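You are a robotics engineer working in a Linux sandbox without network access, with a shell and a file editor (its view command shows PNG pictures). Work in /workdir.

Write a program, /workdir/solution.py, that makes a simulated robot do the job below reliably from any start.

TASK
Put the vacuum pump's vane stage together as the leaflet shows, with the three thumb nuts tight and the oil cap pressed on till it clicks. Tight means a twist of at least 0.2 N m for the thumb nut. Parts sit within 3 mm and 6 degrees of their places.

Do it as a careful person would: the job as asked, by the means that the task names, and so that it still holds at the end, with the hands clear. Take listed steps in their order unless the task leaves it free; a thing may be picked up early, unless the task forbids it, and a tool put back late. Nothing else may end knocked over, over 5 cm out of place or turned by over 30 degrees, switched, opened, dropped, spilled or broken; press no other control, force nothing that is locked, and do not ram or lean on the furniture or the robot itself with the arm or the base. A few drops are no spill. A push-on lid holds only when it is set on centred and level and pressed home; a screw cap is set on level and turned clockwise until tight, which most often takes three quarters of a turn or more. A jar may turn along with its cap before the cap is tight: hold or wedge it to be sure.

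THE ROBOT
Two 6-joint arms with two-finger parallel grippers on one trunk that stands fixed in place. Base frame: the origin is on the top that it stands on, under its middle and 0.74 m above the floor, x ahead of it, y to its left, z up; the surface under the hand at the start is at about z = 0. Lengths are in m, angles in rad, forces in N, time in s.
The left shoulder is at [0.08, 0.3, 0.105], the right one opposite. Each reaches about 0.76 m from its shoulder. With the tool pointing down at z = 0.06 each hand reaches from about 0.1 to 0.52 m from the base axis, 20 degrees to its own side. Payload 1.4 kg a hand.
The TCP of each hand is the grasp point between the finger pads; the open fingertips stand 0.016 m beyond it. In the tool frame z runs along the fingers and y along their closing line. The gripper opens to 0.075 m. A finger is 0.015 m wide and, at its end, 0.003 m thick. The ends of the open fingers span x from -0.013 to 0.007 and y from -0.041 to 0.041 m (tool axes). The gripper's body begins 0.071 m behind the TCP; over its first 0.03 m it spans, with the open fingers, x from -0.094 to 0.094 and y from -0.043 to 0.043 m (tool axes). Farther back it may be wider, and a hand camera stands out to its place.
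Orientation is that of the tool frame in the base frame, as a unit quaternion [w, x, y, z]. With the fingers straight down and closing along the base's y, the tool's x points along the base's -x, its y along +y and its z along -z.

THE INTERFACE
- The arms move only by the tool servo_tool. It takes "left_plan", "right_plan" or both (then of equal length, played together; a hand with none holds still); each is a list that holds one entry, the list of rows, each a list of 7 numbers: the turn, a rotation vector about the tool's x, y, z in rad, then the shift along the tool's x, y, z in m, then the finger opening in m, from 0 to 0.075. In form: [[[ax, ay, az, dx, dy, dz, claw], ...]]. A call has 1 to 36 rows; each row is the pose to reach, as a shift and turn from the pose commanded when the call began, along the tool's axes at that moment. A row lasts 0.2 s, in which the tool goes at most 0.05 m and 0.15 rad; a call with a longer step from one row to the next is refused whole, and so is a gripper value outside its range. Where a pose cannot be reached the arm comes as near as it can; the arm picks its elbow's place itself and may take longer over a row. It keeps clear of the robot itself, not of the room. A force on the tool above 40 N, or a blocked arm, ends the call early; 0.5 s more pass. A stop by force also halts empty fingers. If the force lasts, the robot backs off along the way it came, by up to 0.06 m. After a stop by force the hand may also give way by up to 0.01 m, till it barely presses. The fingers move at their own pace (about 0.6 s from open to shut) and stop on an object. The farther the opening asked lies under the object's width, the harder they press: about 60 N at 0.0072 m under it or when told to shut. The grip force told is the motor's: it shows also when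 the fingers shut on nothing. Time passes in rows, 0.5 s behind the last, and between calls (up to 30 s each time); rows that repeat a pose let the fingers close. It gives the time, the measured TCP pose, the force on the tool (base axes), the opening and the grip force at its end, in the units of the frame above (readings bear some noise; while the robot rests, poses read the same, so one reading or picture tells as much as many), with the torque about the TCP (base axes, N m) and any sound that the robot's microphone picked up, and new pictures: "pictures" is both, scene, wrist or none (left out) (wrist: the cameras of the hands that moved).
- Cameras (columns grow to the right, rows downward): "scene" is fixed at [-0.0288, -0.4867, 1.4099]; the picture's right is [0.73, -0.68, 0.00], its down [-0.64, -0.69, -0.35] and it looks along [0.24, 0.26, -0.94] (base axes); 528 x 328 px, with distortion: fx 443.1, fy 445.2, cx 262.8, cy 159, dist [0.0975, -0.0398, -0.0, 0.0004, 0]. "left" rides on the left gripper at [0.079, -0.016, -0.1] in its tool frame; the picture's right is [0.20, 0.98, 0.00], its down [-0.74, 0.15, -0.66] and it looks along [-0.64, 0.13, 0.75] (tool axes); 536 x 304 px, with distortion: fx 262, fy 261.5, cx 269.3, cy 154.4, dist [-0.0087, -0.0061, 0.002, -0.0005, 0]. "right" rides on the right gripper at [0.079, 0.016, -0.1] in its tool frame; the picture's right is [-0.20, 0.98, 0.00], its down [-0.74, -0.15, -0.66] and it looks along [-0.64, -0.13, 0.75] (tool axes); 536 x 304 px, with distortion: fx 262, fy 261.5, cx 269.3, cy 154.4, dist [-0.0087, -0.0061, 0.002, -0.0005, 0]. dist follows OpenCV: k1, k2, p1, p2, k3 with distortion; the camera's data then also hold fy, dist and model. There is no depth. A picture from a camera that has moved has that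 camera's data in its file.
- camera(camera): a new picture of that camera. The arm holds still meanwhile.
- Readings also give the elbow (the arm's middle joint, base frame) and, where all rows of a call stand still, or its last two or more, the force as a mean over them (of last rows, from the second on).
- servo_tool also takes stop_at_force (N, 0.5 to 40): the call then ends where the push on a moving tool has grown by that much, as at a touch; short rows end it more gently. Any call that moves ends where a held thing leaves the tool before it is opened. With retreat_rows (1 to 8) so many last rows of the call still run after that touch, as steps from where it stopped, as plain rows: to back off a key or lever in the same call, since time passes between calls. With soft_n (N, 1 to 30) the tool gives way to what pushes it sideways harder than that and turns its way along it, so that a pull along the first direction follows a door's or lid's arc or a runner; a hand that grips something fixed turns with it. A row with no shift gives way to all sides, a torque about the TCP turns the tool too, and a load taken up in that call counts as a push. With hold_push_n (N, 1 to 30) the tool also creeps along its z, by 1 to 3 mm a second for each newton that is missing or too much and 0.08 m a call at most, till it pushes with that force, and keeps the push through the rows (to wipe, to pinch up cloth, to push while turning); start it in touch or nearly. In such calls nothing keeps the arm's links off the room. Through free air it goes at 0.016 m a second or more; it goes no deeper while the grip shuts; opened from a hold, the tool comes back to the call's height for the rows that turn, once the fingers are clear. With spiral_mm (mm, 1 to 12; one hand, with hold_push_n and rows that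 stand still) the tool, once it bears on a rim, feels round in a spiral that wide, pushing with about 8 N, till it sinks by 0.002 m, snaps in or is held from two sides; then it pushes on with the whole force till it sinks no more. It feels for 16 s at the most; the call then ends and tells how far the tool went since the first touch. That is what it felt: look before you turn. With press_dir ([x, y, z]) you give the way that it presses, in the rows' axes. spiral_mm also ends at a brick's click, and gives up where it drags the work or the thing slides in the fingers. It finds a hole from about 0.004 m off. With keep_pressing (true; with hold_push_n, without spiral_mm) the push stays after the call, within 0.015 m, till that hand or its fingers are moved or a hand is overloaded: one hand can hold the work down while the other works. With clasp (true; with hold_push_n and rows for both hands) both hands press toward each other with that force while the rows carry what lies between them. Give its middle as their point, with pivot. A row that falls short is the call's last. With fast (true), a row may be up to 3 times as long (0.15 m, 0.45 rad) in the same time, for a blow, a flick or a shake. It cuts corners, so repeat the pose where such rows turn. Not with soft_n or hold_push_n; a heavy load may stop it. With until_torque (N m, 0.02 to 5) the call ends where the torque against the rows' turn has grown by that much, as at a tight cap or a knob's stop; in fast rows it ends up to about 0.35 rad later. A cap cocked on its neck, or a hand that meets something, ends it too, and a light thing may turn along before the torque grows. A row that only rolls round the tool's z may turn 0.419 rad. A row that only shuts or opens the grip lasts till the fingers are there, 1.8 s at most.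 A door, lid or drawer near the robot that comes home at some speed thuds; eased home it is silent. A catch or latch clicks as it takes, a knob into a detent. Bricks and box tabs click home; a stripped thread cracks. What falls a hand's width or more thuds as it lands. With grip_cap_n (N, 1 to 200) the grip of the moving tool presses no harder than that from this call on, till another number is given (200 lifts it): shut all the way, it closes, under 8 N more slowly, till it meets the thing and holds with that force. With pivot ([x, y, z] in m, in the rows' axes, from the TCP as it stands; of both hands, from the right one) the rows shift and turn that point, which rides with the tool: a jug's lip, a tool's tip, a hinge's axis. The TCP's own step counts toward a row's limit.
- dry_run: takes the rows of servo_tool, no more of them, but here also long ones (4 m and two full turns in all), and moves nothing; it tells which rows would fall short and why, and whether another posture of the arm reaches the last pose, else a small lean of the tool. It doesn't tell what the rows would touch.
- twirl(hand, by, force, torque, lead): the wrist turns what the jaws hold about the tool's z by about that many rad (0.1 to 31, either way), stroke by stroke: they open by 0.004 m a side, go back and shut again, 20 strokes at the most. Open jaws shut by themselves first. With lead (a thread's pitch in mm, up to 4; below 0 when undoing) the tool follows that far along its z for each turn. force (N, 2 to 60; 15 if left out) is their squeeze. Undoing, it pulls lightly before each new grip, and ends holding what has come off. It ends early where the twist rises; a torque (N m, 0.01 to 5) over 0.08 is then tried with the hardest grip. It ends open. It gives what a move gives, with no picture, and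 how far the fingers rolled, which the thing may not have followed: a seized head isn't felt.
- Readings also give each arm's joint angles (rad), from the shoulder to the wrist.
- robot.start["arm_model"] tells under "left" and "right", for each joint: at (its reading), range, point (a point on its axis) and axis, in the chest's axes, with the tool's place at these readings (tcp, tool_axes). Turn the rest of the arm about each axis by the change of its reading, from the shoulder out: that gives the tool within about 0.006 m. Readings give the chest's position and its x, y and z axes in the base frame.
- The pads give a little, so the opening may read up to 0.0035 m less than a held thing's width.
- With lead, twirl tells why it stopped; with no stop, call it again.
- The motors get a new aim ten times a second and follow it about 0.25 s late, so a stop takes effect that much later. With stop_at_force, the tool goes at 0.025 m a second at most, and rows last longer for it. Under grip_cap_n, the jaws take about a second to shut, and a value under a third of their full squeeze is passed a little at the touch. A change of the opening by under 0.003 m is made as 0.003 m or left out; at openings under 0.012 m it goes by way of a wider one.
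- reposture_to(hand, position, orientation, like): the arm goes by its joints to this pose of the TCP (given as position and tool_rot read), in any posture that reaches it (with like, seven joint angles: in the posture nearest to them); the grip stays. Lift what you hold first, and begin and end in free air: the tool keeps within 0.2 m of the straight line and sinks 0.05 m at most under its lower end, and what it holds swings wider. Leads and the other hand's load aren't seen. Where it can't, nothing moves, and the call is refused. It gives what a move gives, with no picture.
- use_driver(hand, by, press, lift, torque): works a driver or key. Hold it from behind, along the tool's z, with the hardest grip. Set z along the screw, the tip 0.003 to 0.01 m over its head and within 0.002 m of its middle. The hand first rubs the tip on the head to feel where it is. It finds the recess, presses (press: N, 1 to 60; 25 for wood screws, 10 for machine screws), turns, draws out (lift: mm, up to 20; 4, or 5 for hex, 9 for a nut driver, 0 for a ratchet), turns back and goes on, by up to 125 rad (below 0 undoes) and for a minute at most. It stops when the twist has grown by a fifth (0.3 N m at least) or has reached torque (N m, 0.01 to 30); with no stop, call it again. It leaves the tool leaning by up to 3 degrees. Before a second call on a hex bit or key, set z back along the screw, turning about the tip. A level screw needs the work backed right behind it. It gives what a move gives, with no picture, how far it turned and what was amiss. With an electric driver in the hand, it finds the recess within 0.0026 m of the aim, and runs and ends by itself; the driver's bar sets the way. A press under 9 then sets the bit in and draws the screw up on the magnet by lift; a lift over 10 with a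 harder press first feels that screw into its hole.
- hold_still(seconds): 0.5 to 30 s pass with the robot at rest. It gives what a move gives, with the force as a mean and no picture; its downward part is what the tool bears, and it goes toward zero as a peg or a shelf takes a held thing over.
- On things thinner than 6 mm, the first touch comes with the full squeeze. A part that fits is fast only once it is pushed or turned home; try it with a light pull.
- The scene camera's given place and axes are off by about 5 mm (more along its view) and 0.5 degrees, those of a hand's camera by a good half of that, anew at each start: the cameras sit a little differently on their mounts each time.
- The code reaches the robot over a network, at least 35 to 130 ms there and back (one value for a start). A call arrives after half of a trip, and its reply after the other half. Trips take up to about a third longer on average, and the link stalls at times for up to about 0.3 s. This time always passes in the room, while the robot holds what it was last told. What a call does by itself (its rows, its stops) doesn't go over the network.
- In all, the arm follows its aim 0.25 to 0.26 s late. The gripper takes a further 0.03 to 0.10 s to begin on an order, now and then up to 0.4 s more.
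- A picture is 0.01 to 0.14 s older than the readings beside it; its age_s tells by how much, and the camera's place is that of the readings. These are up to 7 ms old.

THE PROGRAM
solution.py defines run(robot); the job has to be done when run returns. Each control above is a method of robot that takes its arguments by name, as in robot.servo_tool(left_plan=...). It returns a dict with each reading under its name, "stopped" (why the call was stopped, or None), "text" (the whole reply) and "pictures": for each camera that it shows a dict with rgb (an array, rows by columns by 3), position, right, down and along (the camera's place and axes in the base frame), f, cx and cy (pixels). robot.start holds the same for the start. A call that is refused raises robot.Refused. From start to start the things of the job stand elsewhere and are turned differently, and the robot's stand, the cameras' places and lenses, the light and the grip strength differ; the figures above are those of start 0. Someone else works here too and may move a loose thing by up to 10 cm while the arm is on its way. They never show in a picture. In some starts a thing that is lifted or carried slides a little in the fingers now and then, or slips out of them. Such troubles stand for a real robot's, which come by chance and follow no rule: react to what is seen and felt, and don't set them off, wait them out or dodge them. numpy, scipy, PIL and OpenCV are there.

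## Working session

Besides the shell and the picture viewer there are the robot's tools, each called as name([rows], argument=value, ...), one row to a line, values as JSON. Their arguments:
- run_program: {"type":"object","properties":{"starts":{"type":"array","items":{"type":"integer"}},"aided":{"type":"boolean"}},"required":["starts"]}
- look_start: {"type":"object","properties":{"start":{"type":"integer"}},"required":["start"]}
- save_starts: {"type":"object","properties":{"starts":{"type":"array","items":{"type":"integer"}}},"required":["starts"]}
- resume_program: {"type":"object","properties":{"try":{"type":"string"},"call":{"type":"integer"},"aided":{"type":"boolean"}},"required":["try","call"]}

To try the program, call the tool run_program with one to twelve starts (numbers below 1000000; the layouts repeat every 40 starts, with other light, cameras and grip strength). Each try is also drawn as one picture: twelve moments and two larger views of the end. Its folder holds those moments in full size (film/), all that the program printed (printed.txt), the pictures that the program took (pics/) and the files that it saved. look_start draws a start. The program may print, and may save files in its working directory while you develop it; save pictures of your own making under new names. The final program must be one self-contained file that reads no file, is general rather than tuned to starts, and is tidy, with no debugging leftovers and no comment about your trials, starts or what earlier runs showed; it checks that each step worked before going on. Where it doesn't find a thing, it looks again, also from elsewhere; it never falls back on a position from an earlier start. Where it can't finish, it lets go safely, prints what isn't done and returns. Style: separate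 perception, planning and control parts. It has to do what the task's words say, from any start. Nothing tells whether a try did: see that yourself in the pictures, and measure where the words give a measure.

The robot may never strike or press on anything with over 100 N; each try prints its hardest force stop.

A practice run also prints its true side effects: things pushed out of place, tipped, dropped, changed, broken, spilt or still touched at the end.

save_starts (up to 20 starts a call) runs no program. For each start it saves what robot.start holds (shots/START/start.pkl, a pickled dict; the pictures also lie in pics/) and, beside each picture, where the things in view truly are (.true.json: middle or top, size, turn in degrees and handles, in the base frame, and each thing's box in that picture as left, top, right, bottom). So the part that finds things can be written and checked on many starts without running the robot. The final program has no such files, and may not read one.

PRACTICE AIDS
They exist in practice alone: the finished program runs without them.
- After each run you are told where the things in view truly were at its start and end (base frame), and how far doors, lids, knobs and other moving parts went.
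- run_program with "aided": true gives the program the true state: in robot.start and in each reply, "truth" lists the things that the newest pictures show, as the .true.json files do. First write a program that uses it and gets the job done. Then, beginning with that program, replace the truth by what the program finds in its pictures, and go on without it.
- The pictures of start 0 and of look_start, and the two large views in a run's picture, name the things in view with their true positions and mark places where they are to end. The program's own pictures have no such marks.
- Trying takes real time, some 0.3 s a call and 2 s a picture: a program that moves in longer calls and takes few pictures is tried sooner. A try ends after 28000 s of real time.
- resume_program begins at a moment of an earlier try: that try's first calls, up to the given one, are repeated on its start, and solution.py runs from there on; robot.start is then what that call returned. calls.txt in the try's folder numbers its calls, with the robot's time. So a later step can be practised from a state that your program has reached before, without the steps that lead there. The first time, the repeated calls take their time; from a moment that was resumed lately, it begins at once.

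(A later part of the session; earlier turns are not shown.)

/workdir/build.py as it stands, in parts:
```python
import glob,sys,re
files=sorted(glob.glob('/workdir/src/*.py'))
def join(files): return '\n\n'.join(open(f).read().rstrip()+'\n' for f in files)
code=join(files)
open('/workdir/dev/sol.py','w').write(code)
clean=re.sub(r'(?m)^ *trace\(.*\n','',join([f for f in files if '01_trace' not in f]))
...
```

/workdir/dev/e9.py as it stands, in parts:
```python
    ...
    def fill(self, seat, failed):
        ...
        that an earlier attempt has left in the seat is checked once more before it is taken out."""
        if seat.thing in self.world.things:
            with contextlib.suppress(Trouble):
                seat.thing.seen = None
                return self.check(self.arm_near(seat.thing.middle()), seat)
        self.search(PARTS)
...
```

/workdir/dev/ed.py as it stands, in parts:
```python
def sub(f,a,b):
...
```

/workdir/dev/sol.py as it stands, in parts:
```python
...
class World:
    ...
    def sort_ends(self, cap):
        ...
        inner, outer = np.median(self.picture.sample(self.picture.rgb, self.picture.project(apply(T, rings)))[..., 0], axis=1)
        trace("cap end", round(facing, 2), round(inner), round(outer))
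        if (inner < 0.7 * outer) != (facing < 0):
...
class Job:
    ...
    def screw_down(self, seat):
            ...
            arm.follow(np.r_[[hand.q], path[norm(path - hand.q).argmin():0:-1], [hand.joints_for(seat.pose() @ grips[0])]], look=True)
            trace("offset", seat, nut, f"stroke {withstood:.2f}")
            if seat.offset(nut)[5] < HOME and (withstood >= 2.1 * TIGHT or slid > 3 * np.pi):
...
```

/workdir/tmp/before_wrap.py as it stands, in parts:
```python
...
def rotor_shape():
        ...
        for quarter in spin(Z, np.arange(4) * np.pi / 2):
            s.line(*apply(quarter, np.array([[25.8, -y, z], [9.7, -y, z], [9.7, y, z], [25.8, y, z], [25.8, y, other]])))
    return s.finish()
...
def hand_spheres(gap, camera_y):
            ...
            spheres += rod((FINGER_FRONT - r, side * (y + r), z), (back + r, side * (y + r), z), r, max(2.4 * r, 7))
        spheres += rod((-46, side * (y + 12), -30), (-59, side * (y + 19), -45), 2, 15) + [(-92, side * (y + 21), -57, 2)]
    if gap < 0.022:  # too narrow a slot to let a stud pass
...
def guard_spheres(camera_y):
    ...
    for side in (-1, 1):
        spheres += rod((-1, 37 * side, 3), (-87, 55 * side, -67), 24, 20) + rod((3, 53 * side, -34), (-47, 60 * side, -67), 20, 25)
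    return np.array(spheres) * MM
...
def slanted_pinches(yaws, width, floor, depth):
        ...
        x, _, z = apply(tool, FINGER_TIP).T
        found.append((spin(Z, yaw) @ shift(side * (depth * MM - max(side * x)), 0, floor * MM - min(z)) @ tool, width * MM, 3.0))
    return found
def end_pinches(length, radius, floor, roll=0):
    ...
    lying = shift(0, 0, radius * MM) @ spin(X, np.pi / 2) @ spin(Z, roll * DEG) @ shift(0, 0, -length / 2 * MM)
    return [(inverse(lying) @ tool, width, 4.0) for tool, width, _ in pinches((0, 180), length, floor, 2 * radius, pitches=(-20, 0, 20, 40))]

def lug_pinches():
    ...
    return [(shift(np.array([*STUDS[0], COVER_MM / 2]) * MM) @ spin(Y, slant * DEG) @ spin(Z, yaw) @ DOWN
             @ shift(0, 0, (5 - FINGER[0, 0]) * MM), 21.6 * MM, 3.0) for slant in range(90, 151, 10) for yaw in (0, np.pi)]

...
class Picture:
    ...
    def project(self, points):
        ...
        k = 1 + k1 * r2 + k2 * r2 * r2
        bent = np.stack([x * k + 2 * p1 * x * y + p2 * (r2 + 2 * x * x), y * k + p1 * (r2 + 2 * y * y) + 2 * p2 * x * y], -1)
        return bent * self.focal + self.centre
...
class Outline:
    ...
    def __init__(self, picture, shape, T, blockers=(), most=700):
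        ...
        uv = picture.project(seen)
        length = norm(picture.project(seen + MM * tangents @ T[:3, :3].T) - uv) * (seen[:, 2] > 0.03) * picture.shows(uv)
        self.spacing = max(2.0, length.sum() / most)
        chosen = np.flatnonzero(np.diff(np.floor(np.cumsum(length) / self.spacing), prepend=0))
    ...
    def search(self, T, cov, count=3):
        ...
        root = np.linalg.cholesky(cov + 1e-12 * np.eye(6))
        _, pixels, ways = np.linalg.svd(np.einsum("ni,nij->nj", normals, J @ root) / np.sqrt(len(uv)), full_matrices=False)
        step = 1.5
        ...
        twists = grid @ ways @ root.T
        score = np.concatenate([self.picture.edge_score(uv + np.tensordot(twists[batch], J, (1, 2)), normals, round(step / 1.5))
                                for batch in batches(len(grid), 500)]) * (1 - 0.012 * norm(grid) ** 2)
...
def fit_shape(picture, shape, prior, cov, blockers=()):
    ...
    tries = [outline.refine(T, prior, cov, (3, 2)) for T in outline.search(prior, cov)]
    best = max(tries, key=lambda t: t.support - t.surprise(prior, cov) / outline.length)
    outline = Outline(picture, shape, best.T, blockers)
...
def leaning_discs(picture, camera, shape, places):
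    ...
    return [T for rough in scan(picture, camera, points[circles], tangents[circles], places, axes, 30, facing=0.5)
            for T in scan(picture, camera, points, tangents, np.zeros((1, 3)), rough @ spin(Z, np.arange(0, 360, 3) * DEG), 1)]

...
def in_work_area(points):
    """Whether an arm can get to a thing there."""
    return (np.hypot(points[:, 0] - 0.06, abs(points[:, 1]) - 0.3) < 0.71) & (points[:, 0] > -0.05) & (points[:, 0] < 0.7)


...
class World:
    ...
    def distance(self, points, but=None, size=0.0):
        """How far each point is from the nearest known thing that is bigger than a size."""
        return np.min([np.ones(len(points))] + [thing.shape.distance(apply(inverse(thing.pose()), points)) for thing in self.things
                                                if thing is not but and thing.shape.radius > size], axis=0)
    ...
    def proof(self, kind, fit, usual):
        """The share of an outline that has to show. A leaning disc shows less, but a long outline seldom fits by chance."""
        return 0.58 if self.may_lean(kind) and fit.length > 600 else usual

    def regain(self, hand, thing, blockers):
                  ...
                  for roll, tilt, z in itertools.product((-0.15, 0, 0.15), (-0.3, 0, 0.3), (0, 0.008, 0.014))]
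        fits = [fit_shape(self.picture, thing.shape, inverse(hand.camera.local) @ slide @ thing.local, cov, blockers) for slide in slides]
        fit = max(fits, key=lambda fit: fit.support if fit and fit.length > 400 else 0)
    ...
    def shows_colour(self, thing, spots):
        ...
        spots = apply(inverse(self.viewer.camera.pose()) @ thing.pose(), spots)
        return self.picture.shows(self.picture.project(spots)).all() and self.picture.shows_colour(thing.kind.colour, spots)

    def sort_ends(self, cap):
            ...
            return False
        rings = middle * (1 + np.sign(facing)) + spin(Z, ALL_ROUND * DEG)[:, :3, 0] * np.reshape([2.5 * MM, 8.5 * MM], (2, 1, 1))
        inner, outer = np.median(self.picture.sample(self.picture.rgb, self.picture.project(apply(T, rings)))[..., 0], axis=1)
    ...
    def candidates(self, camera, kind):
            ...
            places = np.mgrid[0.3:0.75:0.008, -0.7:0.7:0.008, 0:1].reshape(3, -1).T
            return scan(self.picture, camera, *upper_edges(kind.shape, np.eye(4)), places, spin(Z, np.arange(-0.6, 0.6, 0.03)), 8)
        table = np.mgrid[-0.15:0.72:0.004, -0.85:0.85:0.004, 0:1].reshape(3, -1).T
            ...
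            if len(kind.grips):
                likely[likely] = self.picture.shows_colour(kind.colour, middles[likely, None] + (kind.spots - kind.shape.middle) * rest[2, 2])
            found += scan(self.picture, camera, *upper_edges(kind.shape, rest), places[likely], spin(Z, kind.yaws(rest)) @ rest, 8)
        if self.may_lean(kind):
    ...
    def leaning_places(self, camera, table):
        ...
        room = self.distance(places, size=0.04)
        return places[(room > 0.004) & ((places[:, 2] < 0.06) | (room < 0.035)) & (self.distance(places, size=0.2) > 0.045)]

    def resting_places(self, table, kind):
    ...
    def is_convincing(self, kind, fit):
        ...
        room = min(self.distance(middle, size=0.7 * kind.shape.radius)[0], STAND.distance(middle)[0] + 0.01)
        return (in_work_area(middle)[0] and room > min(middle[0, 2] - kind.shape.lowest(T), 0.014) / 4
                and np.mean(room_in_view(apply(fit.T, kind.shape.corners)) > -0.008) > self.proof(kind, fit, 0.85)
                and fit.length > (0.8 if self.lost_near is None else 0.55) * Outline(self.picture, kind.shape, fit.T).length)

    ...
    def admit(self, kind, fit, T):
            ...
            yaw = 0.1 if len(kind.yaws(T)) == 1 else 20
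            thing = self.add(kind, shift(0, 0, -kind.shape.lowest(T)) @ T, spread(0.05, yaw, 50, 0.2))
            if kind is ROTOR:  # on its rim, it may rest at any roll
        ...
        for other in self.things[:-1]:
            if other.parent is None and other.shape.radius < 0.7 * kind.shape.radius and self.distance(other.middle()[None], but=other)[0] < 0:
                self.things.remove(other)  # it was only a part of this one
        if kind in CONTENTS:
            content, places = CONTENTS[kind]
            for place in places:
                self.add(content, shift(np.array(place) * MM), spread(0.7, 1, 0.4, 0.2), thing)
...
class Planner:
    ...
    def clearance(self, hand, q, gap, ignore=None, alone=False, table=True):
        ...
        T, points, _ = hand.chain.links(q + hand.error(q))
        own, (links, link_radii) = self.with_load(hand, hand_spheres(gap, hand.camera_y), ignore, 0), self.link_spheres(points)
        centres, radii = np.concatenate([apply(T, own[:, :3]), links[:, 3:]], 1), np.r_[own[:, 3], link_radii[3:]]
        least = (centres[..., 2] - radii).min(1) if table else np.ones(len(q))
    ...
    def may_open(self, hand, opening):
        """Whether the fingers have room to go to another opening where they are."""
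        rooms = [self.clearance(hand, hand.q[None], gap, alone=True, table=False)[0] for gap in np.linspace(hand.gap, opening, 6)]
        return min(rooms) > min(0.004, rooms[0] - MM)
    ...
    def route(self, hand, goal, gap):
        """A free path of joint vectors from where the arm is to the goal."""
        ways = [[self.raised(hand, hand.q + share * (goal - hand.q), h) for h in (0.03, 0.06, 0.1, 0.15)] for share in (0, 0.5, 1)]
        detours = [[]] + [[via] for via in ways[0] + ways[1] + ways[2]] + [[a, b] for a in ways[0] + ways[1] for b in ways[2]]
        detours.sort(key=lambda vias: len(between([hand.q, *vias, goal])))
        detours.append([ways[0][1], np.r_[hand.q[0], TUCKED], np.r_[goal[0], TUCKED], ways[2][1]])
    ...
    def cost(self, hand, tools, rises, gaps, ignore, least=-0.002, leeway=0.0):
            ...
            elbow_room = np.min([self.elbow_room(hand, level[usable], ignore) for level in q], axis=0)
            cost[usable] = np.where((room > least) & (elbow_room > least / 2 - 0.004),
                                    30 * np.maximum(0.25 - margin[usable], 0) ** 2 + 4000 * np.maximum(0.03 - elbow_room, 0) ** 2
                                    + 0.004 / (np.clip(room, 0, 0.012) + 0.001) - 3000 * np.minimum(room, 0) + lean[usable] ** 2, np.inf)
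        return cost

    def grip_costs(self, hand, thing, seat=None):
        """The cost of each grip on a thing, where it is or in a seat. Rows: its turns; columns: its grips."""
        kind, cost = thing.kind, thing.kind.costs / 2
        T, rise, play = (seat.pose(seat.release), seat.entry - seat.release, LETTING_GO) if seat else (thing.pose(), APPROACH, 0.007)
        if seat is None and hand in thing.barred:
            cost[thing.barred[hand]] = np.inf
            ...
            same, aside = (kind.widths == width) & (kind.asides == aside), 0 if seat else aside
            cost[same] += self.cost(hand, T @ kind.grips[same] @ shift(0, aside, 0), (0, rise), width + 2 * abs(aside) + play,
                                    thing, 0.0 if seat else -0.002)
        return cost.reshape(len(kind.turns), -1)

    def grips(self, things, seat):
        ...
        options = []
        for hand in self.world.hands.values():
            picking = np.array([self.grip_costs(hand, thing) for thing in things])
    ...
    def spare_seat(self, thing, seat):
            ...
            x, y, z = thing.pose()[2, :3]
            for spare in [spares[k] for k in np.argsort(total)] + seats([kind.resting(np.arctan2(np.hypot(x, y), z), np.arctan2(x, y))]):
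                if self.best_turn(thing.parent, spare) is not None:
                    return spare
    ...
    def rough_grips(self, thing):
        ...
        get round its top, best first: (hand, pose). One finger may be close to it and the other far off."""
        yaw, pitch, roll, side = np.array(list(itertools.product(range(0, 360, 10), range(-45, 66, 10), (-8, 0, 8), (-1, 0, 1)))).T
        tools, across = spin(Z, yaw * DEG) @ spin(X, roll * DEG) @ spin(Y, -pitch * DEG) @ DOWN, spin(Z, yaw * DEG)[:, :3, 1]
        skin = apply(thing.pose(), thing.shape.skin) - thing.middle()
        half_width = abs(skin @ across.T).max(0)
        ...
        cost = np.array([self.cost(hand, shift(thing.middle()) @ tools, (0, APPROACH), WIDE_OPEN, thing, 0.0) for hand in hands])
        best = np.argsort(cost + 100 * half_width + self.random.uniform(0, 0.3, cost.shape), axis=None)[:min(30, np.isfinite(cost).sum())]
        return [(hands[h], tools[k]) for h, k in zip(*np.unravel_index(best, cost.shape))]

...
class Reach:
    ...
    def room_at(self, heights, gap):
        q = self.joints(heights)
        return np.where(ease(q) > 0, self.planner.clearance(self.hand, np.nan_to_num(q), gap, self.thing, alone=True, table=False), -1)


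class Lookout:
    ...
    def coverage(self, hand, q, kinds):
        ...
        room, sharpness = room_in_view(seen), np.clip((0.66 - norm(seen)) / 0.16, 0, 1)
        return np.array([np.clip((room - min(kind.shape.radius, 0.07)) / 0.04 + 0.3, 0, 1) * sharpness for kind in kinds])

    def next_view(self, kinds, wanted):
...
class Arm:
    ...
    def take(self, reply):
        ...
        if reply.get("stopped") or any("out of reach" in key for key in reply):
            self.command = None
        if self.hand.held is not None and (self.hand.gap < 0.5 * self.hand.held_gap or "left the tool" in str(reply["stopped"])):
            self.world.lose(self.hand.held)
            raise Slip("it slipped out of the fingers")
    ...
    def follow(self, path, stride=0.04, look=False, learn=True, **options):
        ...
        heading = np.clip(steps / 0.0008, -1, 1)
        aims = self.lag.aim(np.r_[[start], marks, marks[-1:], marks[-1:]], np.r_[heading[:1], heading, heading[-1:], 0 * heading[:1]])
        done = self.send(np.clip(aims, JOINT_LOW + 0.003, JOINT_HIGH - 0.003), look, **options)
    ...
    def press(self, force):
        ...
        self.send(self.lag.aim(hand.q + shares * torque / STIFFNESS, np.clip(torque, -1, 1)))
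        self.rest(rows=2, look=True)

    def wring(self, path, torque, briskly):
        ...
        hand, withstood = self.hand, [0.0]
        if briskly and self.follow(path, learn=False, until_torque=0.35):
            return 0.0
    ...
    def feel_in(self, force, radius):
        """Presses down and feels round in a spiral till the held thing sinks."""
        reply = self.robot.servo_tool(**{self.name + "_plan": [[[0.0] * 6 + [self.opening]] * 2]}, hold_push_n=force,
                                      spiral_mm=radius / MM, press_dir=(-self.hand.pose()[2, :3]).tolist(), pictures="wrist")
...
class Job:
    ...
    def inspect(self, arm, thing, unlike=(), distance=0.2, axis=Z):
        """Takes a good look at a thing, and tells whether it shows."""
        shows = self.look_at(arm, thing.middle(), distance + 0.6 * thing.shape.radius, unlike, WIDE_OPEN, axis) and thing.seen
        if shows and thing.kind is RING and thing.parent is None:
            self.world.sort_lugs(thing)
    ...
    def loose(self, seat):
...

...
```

```bash
cd /workdir && cat > tmp/wrap.py <<'E'
import glob
B={ # (file, line): text before which to break; '(' prefix: wrap the expression after this lead in parentheses
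('20',191):'[25.8, y, z], [25.8, y, other]',
('25',28):'width * MM, 3.0',('25',35):'for tool, width, _',('25',41):'for slant in',
('30',178):'y * k + p1',('30',266):'full_matrices',('30',274):'normals, round',('30',378):'rough @ spin',
('35',56):None,('35',172):'for slide in slides',('35',193):None,('35',237):'spin(Z, np.arange(-0.6',('35',247):'spin(Z, kind.yaws',
('50',101):'for gap in',('50',124):'for share in',('50',145):'for gap in',('50',192):'for place in',('50',216):'(-8, 0, 8)',
('50',224):'for hand in',('60',118):'np.r_[heading[:1]',('70',151):'key=lambda',('70',301):'learn=False',('70',399):'spread(1, 1',
('70',411):'spread(0.05',('70',475):'look=True'}
for f in glob.glob('/workdir/src/*.py'):
    L=open(f).read().split('\n'); k=f.split('/')[-1][:2]
    for (kk,n),t in B.items():
        if kk!=k or t is None: continue
        s=L[n-1]; i=s.index(t); st=[]
        for j,c in enumerate(s[:i]):
            if c in '([': st.append(j)
            elif c in ')]' and st: st.pop()
        ind=st[-1]+1 if st else L[n-2].index('[')+1
        L[n-1]=s[:i].rstrip()+'\n'+' '*ind+s[i:]
    open(f,'w').write('\n'.join(L))
import sys; sys.path.insert(0,'/workdir/dev')
from ed import *
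sub(S,'''2, 15) + [(-92, side * (y + 21), -57, 2)]''','''2, 15)
        spheres += [(-92, side * (y + 21), -57, 2)]''')
sub(S,'''24, 20) + rod((3, 53''','''24, 20)
        spheres += rod((3, 53''')
sub(P,'''        length = norm(picture.project(seen + MM * tangents @ T[:3, :3].T) - uv) * (seen[:, 2] > 0.03) * picture.shows(uv)
''','''        in_view = (seen[:, 2] > 0.03) & picture.shows(uv)
        length = norm(picture.project(seen + MM * tangents @ T[:3, :3].T) - uv) * in_view
''')
sub(W,'''    return (np.hypot(points[:, 0] - 0.06, abs(points[:, 1]) - 0.3) < 0.71) & (points[:, 0] > -0.05) & (points[:, 0] < 0.7)
''','''    x, y, _ = points.T
    return (np.hypot(x - 0.06, abs(y) - 0.3) < 0.71) & (x > -0.05) & (x < 0.7)
''')
span(W,'''        return np.min([np.ones(len(points))] + [thing''','''
    def nip''','''        distances = [thing.shape.distance(apply(inverse(thing.pose()), points))
                     for thing in self.things if thing is not but and thing.shape.radius > size]
        return np.min([np.ones(len(points)), *distances], axis=0)
''')
sub(W,'''"""The share of an outline that has to show. A leaning disc shows less, but a long outline seldom fits by chance."""''',
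'''"""The share of an outline that has to show. A leaning disc shows less, but a long outline seldom
        fits by chance."""''')
sub(W,'''        return self.picture.shows(self.picture.project(spots)).all() and self.picture.shows_colour(thing.kind.colour, spots)
''','''        in_view = self.picture.shows(self.picture.project(spots)).all()
        return in_view and self.picture.shows_colour(thing.kind.colour, spots)
''')
span(W,'''        rings = middle * (1''','''        trace("cap end"''','''        radii = np.reshape([2.5 * MM, 8.5 * MM], (2, 1, 1))
        rings = apply(T, middle * (1 + np.sign(facing)) + spin(Z, ALL_ROUND * DEG)[:, :3, 0] * radii)
        inner, outer = np.median(self.picture.sample(self.picture.rgb, self.picture.project(rings))[..., 0], axis=1)
''')
sub(W,'''                likely[likely] = self.picture.shows_colour(kind.colour, middles[likely, None] + (kind.spots - kind.shape.middle) * rest[2, 2])
''','''                spots = middles[likely, None] + (kind.spots - kind.shape.middle) * rest[2, 2]
                likely[likely] = self.picture.shows_colour(kind.colour, spots)
''')
sub(W,'''        return places[(room > 0.004) & ((places[:, 2] < 0.06) | (room < 0.035)) & (self.distance(places, size=0.2) > 0.045)]
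''','''        borne = (places[:, 2] < 0.06) | (room < 0.035)
        return places[(room > 0.004) & borne & (self.distance(places, size=0.2) > 0.045)]
''')
sub(W,'''        return (in_work_area(middle)[0] and room''','''        unhidden = 0.8 if self.lost_near is None else 0.55
        return (in_work_area(middle)[0] and room''')
sub(W,'''fit.length > (0.8 if self.lost_near is None else 0.55) * Outline''','''fit.length > unhidden * Outline''')
sub(W,'''            if other.parent is None and other.shape.radius < 0.7 * kind.shape.radius and self.distance(other.middle()[None], but=other)[0] < 0:
''','''            if (other.parent is None and other.shape.radius < 0.7 * kind.shape.radius
                    and self.distance(other.middle()[None], but=other)[0] < 0):
''')
sub(L,'''        own, (links, link_radii) = self.with_load(hand, hand_spheres(gap, hand.camera_y), ignore, 0), self.link_spheres(points)
''','''        own = self.with_load(hand, hand_spheres(gap, hand.camera_y), ignore, 0)
        links, link_radii = self.link_spheres(points)
''')
sub(L,'''ways[1] + ways[2]] + [[a, b] for''','''ways[1] + ways[2]]
        detours += [[a, b] for''')
span(L,'''            cost[usable] = np.where(''','''        return cost

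    def grip_costs''','''            strain = 30 * np.maximum(0.25 - margin[usable], 0) ** 2 + 4000 * np.maximum(0.03 - elbow_room, 0) ** 2
            tightness = 0.004 / (np.clip(room, 0, 0.012) + 0.001) - 3000 * np.minimum(room, 0)
            enough = (room > least) & (elbow_room > least / 2 - 0.004)
            cost[usable] = np.where(enough, strain + tightness + lean[usable] ** 2, np.inf)
''')
sub(L,'''        T, rise, play = (seat.pose(seat.release), seat.entry - seat.release, LETTING_GO) if seat else (thing.pose(), APPROACH, 0.007)
''','''        T = seat.pose(seat.release) if seat else thing.pose()
        rise, play, least = (seat.entry - seat.release, LETTING_GO, 0.0) if seat else (APPROACH, 0.007, -0.002)
''')
span(L,'''            cost[same] += self.cost(''','''        return cost.reshape''','''            tools = T @ kind.grips[same] @ shift(0, aside, 0)
            cost[same] += self.cost(hand, tools, (0, rise), width + 2 * abs(aside) + play, thing, least)
''')
sub(L,'''            for spare in [spares[k] for k in np.argsort(total)] + seats([kind.resting(np.arctan2(np.hypot(x, y), z), np.arctan2(x, y))]):
''','''            as_it_hangs = kind.resting(np.arctan2(np.hypot(x, y), z), np.arctan2(x, y))
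            for spare in [spares[k] for k in np.argsort(total)] + seats([as_it_hangs]):
''')
sub(L,'''        tools, across = spin(Z, yaw * DEG) @ spin(X, roll * DEG) @ spin(Y, -pitch * DEG) @ DOWN, spin(Z, yaw * DEG)[:, :3, 1]
''','''        tools = spin(Z, yaw * DEG) @ spin(X, roll * DEG) @ spin(Y, -pitch * DEG) @ DOWN
        across = spin(Z, yaw * DEG)[:, :3, 1]
''')
sub(L,'''        best = np.argsort(cost + 100 * half_width + self.random.uniform(0, 0.3, cost.shape), axis=None)[:min(30, np.isfinite(cost).sum())]
''','''        cost += 100 * half_width + self.random.uniform(0, 0.3, cost.shape)
        best = np.argsort(cost, axis=None)[:min(30, np.isfinite(cost).sum())]
''')
sub(L,'''        return np.where(ease(q) > 0, self.planner.clearance(self.hand, np.nan_to_num(q), gap, self.thing, alone=True, table=False), -1)
''','''        room = self.planner.clearance(self.hand, np.nan_to_num(q), gap, self.thing, alone=True, table=False)
        return np.where(ease(q) > 0, room, -1)
''')
sub(L,'''        return np.array([np.clip((room - min(kind.shape.radius, 0.07)) / 0.04 + 0.3, 0, 1) * sharpness for kind in kinds])
''','''        return sharpness * [np.clip((room - min(kind.shape.radius, 0.07)) / 0.04 + 0.3, 0, 1) for kind in kinds]
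''')
sub(C,'''        if self.hand.held is not None and (self.hand.gap < 0.5 * self.hand.held_gap or "left the tool" in str(reply["stopped"])):
''','''        empty = self.hand.gap < 0.5 * self.hand.held_gap or "left the tool" in str(reply["stopped"])
        if self.hand.held is not None and empty:
''')
span(C,'''        reply = self.robot.servo_tool(**{self.name + "_plan": [[[0.0]''','''        self.command = None
        self.take(reply)''','''        still, down = [[0.0] * 6 + [self.opening]] * 2, (-self.hand.pose()[2, :3]).tolist()
        reply = self.robot.servo_tool(**{self.name + "_plan": [still]}, hold_push_n=force, spiral_mm=radius / MM,
                                      press_dir=down, pictures="wrist")
''')
sub(J,'''        shows = self.look_at(arm, thing.middle(), distance + 0.6 * thing.shape.radius, unlike, WIDE_OPEN, axis) and thing.seen
''','''        distance += 0.6 * thing.shape.radius
        shows = self.look_at(arm, thing.middle(), distance, unlike, WIDE_OPEN, axis) and thing.seen
''')
sub(J,'''        return [seat.thing] if seat.thing in self.world.things else [t for t in self.world.all(seat.kind) if not t.fitted]
''','''        if seat.thing in self.world.things:
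            return [seat.thing]
        return [thing for thing in self.world.all(seat.kind) if not thing.fitted]
''')
E
python tmp/wrap.py && python build.py clean && awk 'length>120 {print FNR":"length": "$0}' solution.py; diff tmp/before_wrap.py solution.py | grep '^>' | cut -c2- | head -150
```

```text
2396:123:             arm.follow(np.r_[[hand.q], path[norm(path - hand.q).argmin():0:-1], [hand.joints_for(seat.pose() @ grips[0])]],
             s.line(*apply(quarter, np.array([[25.8, -y, z], [9.7, -y, z], [9.7, y, z],
                                              [25.8, y, z], [25.8, y, other]])))
         spheres += rod((-46, side * (y + 12), -30), (-59, side * (y + 19), -45), 2, 15)
         spheres += [(-92, side * (y + 21), -57, 2)]
         spheres += rod((-1, 37 * side, 3), (-87, 55 * side, -67), 24, 20)
         spheres += rod((3, 53 * side, -34), (-47, 60 * side, -67), 20, 25)
         found.append((spin(Z, yaw) @ shift(side * (depth * MM - max(side * x)), 0, floor * MM - min(z)) @ tool,
                       width * MM, 3.0))
     return [(inverse(lying) @ tool, width, 4.0)
             for tool, width, _ in pinches((0, 180), length, floor, 2 * radius, pitches=(-20, 0, 20, 40))]
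              @ shift(0, 0, (5 - FINGER[0, 0]) * MM), 21.6 * MM, 3.0)
             for slant in range(90, 151, 10) for yaw in (0, np.pi)]
         bent = np.stack([x * k + 2 * p1 * x * y + p2 * (r2 + 2 * x * x),
                          y * k + p1 * (r2 + 2 * y * y) + 2 * p2 * x * y], -1)
         in_view = (seen[:, 2] > 0.03) & picture.shows(uv)
         length = norm(picture.project(seen + MM * tangents @ T[:3, :3].T) - uv) * in_view
         _, pixels, ways = np.linalg.svd(np.einsum("ni,nij->nj", normals, J @ root) / np.sqrt(len(uv)),
                                         full_matrices=False)
         score = np.concatenate([self.picture.edge_score(uv + np.tensordot(twists[batch], J, (1, 2)),
                                                         normals, round(step / 1.5))
             for T in scan(picture, camera, points, tangents, np.zeros((1, 3)),
                           rough @ spin(Z, np.arange(0, 360, 3) * DEG), 1)]
     x, y, _ = points.T
     return (np.hypot(x - 0.06, abs(y) - 0.3) < 0.71) & (x > -0.05) & (x < 0.7)
         distances = [thing.shape.distance(apply(inverse(thing.pose()), points))
                      for thing in self.things if thing is not but and thing.shape.radius > size]
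         return np.min([np.ones(len(points)), *distances], axis=0)
         """The share of an outline that has to show. A leaning disc shows less, but a long outline seldom
         fits by chance."""
         fits = [fit_shape(self.picture, thing.shape, inverse(hand.camera.local) @ slide @ thing.local, cov, blockers)
                 for slide in slides]
         in_view = self.picture.shows(self.picture.project(spots)).all()
         return in_view and self.picture.shows_colour(thing.kind.colour, spots)
         radii = np.reshape([2.5 * MM, 8.5 * MM], (2, 1, 1))
         rings = apply(T, middle * (1 + np.sign(facing)) + spin(Z, ALL_ROUND * DEG)[:, :3, 0] * radii)
         inner, outer = np.median(self.picture.sample(self.picture.rgb, self.picture.project(rings))[..., 0], axis=1)
             return scan(self.picture, camera, *upper_edges(kind.shape, np.eye(4)), places,
                         spin(Z, np.arange(-0.6, 0.6, 0.03)), 8)
                 spots = middles[likely, None] + (kind.spots - kind.shape.middle) * rest[2, 2]
                 likely[likely] = self.picture.shows_colour(kind.colour, spots)
             found += scan(self.picture, camera, *upper_edges(kind.shape, rest), places[likely],
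                           spin(Z, kind.yaws(rest)) @ rest, 8)
         borne = (places[:, 2] < 0.06) | (room < 0.035)
         return places[(room > 0.004) & borne & (self.distance(places, size=0.2) > 0.045)]
         unhidden = 0.8 if self.lost_near is None else 0.55
                 and fit.length > unhidden * Outline(self.picture, kind.shape, fit.T).length)
             if (other.parent is None and other.shape.radius < 0.7 * kind.shape.radius
                     and self.distance(other.middle()[None], but=other)[0] < 0):
         own = self.with_load(hand, hand_spheres(gap, hand.camera_y), ignore, 0)
         links, link_radii = self.link_spheres(points)
         rooms = [self.clearance(hand, hand.q[None], gap, alone=True, table=False)[0]
                  for gap in np.linspace(hand.gap, opening, 6)]
         ways = [[self.raised(hand, hand.q + share * (goal - hand.q), h) for h in (0.03, 0.06, 0.1, 0.15)]
                 for share in (0, 0.5, 1)]
         detours = [[]] + [[via] for via in ways[0] + ways[1] + ways[2]]
         detours += [[a, b] for a in ways[0] + ways[1] for b in ways[2]]
             room = np.min([self.clearance(hand, q[0][usable], gap, ignore, alone=True)
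                            for gap in np.atleast_1d(gaps)], axis=0)
             strain = 30 * np.maximum(0.25 - margin[usable], 0) ** 2 + 4000 * np.maximum(0.03 - elbow_room, 0) ** 2
             tightness = 0.004 / (np.clip(room, 0, 0.012) + 0.001) - 3000 * np.minimum(room, 0)
             enough = (room > least) & (elbow_room > least / 2 - 0.004)
             cost[usable] = np.where(enough, strain + tightness + lean[usable] ** 2, np.inf)
         T = seat.pose(seat.release) if seat else thing.pose()
         rise, play, least = (seat.entry - seat.release, LETTING_GO, 0.0) if seat else (APPROACH, 0.007, -0.002)
             tools = T @ kind.grips[same] @ shift(0, aside, 0)
             cost[same] += self.cost(hand, tools, (0, rise), width + 2 * abs(aside) + play, thing, least)
             return [Seat(kind, None, shift(place) @ spin(Z, self.random.uniform(0, 2 * np.pi)) @ rest)
                     for place in places for rest in rests]
             as_it_hangs = kind.resting(np.arctan2(np.hypot(x, y), z), np.arctan2(x, y))
             for spare in [spares[k] for k in np.argsort(total)] + seats([as_it_hangs]):
         yaw, pitch, roll, side = np.array(list(itertools.product(range(0, 360, 10), range(-45, 66, 10),
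                                                                  (-8, 0, 8), (-1, 0, 1)))).T
         tools = spin(Z, yaw * DEG) @ spin(X, roll * DEG) @ spin(Y, -pitch * DEG) @ DOWN
         across = spin(Z, yaw * DEG)[:, :3, 1]
         cost = np.array([self.cost(hand, shift(thing.middle()) @ tools, (0, APPROACH), WIDE_OPEN, thing, 0.0)
                          for hand in hands])
         cost += 100 * half_width + self.random.uniform(0, 0.3, cost.shape)
         best = np.argsort(cost, axis=None)[:min(30, np.isfinite(cost).sum())]
         room = self.planner.clearance(self.hand, np.nan_to_num(q), gap, self.thing, alone=True, table=False)
         return np.where(ease(q) > 0, room, -1)
         return sharpness * [np.clip((room - min(kind.shape.radius, 0.07)) / 0.04 + 0.3, 0, 1) for kind in kinds]
         empty = self.hand.gap < 0.5 * self.hand.held_gap or "left the tool" in str(reply["stopped"])
         if self.hand.held is not None and empty:
         aims = self.lag.aim(np.r_[[start], marks, marks[-1:], marks[-1:]],
                             np.r_[heading[:1], heading, heading[-1:], 0 * heading[:1]])
         still, down = [[0.0] * 6 + [self.opening]] * 2, (-self.hand.pose()[2, :3]).tolist()
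         reply = self.robot.servo_tool(**{self.name + "_plan": [still]}, hold_push_n=force, spiral_mm=radius / MM,
                                       press_dir=down, pictures="wrist")
         return self.use(min(self.world.hands.values(),
                             key=lambda hand: norm(point - hand.chain.base) + 0.1 * is_parked(hand)))
         distance += 0.6 * thing.shape.radius
         shows = self.look_at(arm, thing.middle(), distance, unlike, WIDE_OPEN, axis) and thing.seen
         if seat.thing in self.world.things:
             return [seat.thing]
         return [thing for thing in self.world.all(seat.kind) if not thing.fitted]
             arm.rise(thing.shape.lowest(thing.pose()) - apply(hand.pose(), FINGER_TIP)[:, 2].min() - 0.5 * MM,
                      learn=False)
         self.world.release(arm.hand, thing, seat.parent, seat.local @ shift(0, 0, rest),
                            spread(1, 1, 0.6, 1 + seat.release / MM / 3))
         self.world.release(arm.hand, thing, None, shift(x, y, 0) @ spare.pose(),
                            spread(0.05, 3 + abs(yaw) / DEG, 2, 0.2))
             arm.follow(np.r_[[hand.q], path[norm(path - hand.q).argmin():0:-1], [hand.joints_for(seat.pose() @ grips[0])]],
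                        look=True)
```

```bash
cd /workdir && python - <<'E'
import sys; sys.path.insert(0,'/workdir/dev')
from ed import *
span(J,'''            arm.follow(np.r_[[hand.q], path[norm''','''            trace("offset", seat, nut''','''            way_back = path[norm(path - hand.q).argmin():0:-1]
            arm.follow(np.r_[[hand.q], way_back, [hand.joints_for(seat.pose() @ grips[0])]], look=True)
''')
E
python build.py clean && awk 'length>120' solution.py | wc -l && cat > tmp/diffq.py <<'E'
import sys,pickle,glob,importlib,hashlib,numpy as np
sys.path[:0]=['/workdir/tmp','/workdir','/workdir/dev']
import view
m=importlib.import_module(sys.argv[1])
def job_at(d,n):
    class U(pickle.Unpickler):
        def persistent_load(s,n): return eval('m.'+n)
        def find_class(s,mod,name): return getattr(m,name) if hasattr(m,name) and isinstance(getattr(m,name),type) and getattr(m,name).__module__==m.__name__ else super().find_class(mod,name)
    return U(open(f'/workdir/runs/{d}/cp{n}.pkl','rb')).load()
def h(tag,x):
    x=np.nan_to_num(np.asarray(x,float),posinf=1e6).round(7); print(tag,x.shape,hashlib.md5((x+0).tobytes()).hexdigest()[:8])
job=job_at('045_start90',57); w,pl=job.world,job.planner; assert type(pl).__module__==m.__name__
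seats=list(job.seats()); L,R=w.hands.values()
for s in (seats[2],seats[3],seats[8],seats[9]):
    t=job.loose(s)[0]; h('gc',[pl.grip_costs(hh,t,x) for hh in (L,R) for x in (None,s)])
nut=w.all(m.NUT)[0]; h('spare',pl.spare_seat(nut,seats[9]).pose()); h('rough',[g for _,g in pl.rough_grips(nut)])
h('cov',job.lookout.coverage(L,job.lookout.postures[:20],[m.NUT,m.RING])); h('route',pl.route(L,job.lookout.postures[3],0.02)); h('open',[pl.may_open(L,.075)])
t,hh,k=pl.grips(job.loose(seats[2]),seats[2])[0]; r=m.Reach(pl,t,hh,k); h('reach',[r.opening,r.room,r.height]); h('close',job.lookout.close_to(np.array([.6,0,0])))
LOG,EV=view.load('45:90'); p,name=view.picof(LOG,57); hand=w.hands[name]; w.look(hand,p); h('cov',w.belief.cov)
w.lost_near=np.array([.3,0,0])
for kind in (m.COVER,m.NUT,m.PIN): h('cand',w.candidates(hand.camera.pose(),kind))
pump=w.all(m.PUMP)[0]; h('col',[w.shows_colour(pump,m.VANE.crowns)]); cap=w.all(m.CAP)[0]; h('ends',[w.sort_ends(cap)]); h('cap',cap.pose())
h('sph',np.r_[m.hand_spheres(.01,.016),m.guard_spheres(.016)]); h('grips',np.concatenate([k.grips for k in m.PARTS])); h('rot',m.ROTOR.shape.points)
E
python tmp/diffq.py before_wrap > tmp/o1 2>&1; python tmp/diffq.py solution > tmp/o2 2>&1; diff tmp/o1 tmp/o2 && echo same; tail -22 tmp/o2 | tr '\n' ';'
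```

```text
0
same
gc (4, 4, 74) a8b9f488;gc (4, 1, 180) 6ca20a09;gc (4, 3, 94) 70fab549;gc (4, 24, 58) 7d106796;spare (4, 4) 41be5e24;rough (30, 4, 4) 585c64a3;cov (2, 20, 1678) 9afd6a4a;route (61, 6) 5da2c2ee;open (1,) e02e0d84;reach (3,) 7192d6c1;close (7, 3) 634783c8;cov (150, 150) 1aa94733;cand (46, 4, 4) 4442ed41;cand (32, 4, 4) 0ce20834;cand (17, 4, 4) 4b2e1309;col (1,) e02e0d84;ends (1,) e02e0d84;cap (4, 4) 392c7b8c;sph (154, 4) 019faecd;grips (4662, 4, 4) c68f215b;rot (910, 3) 0b808729;
```

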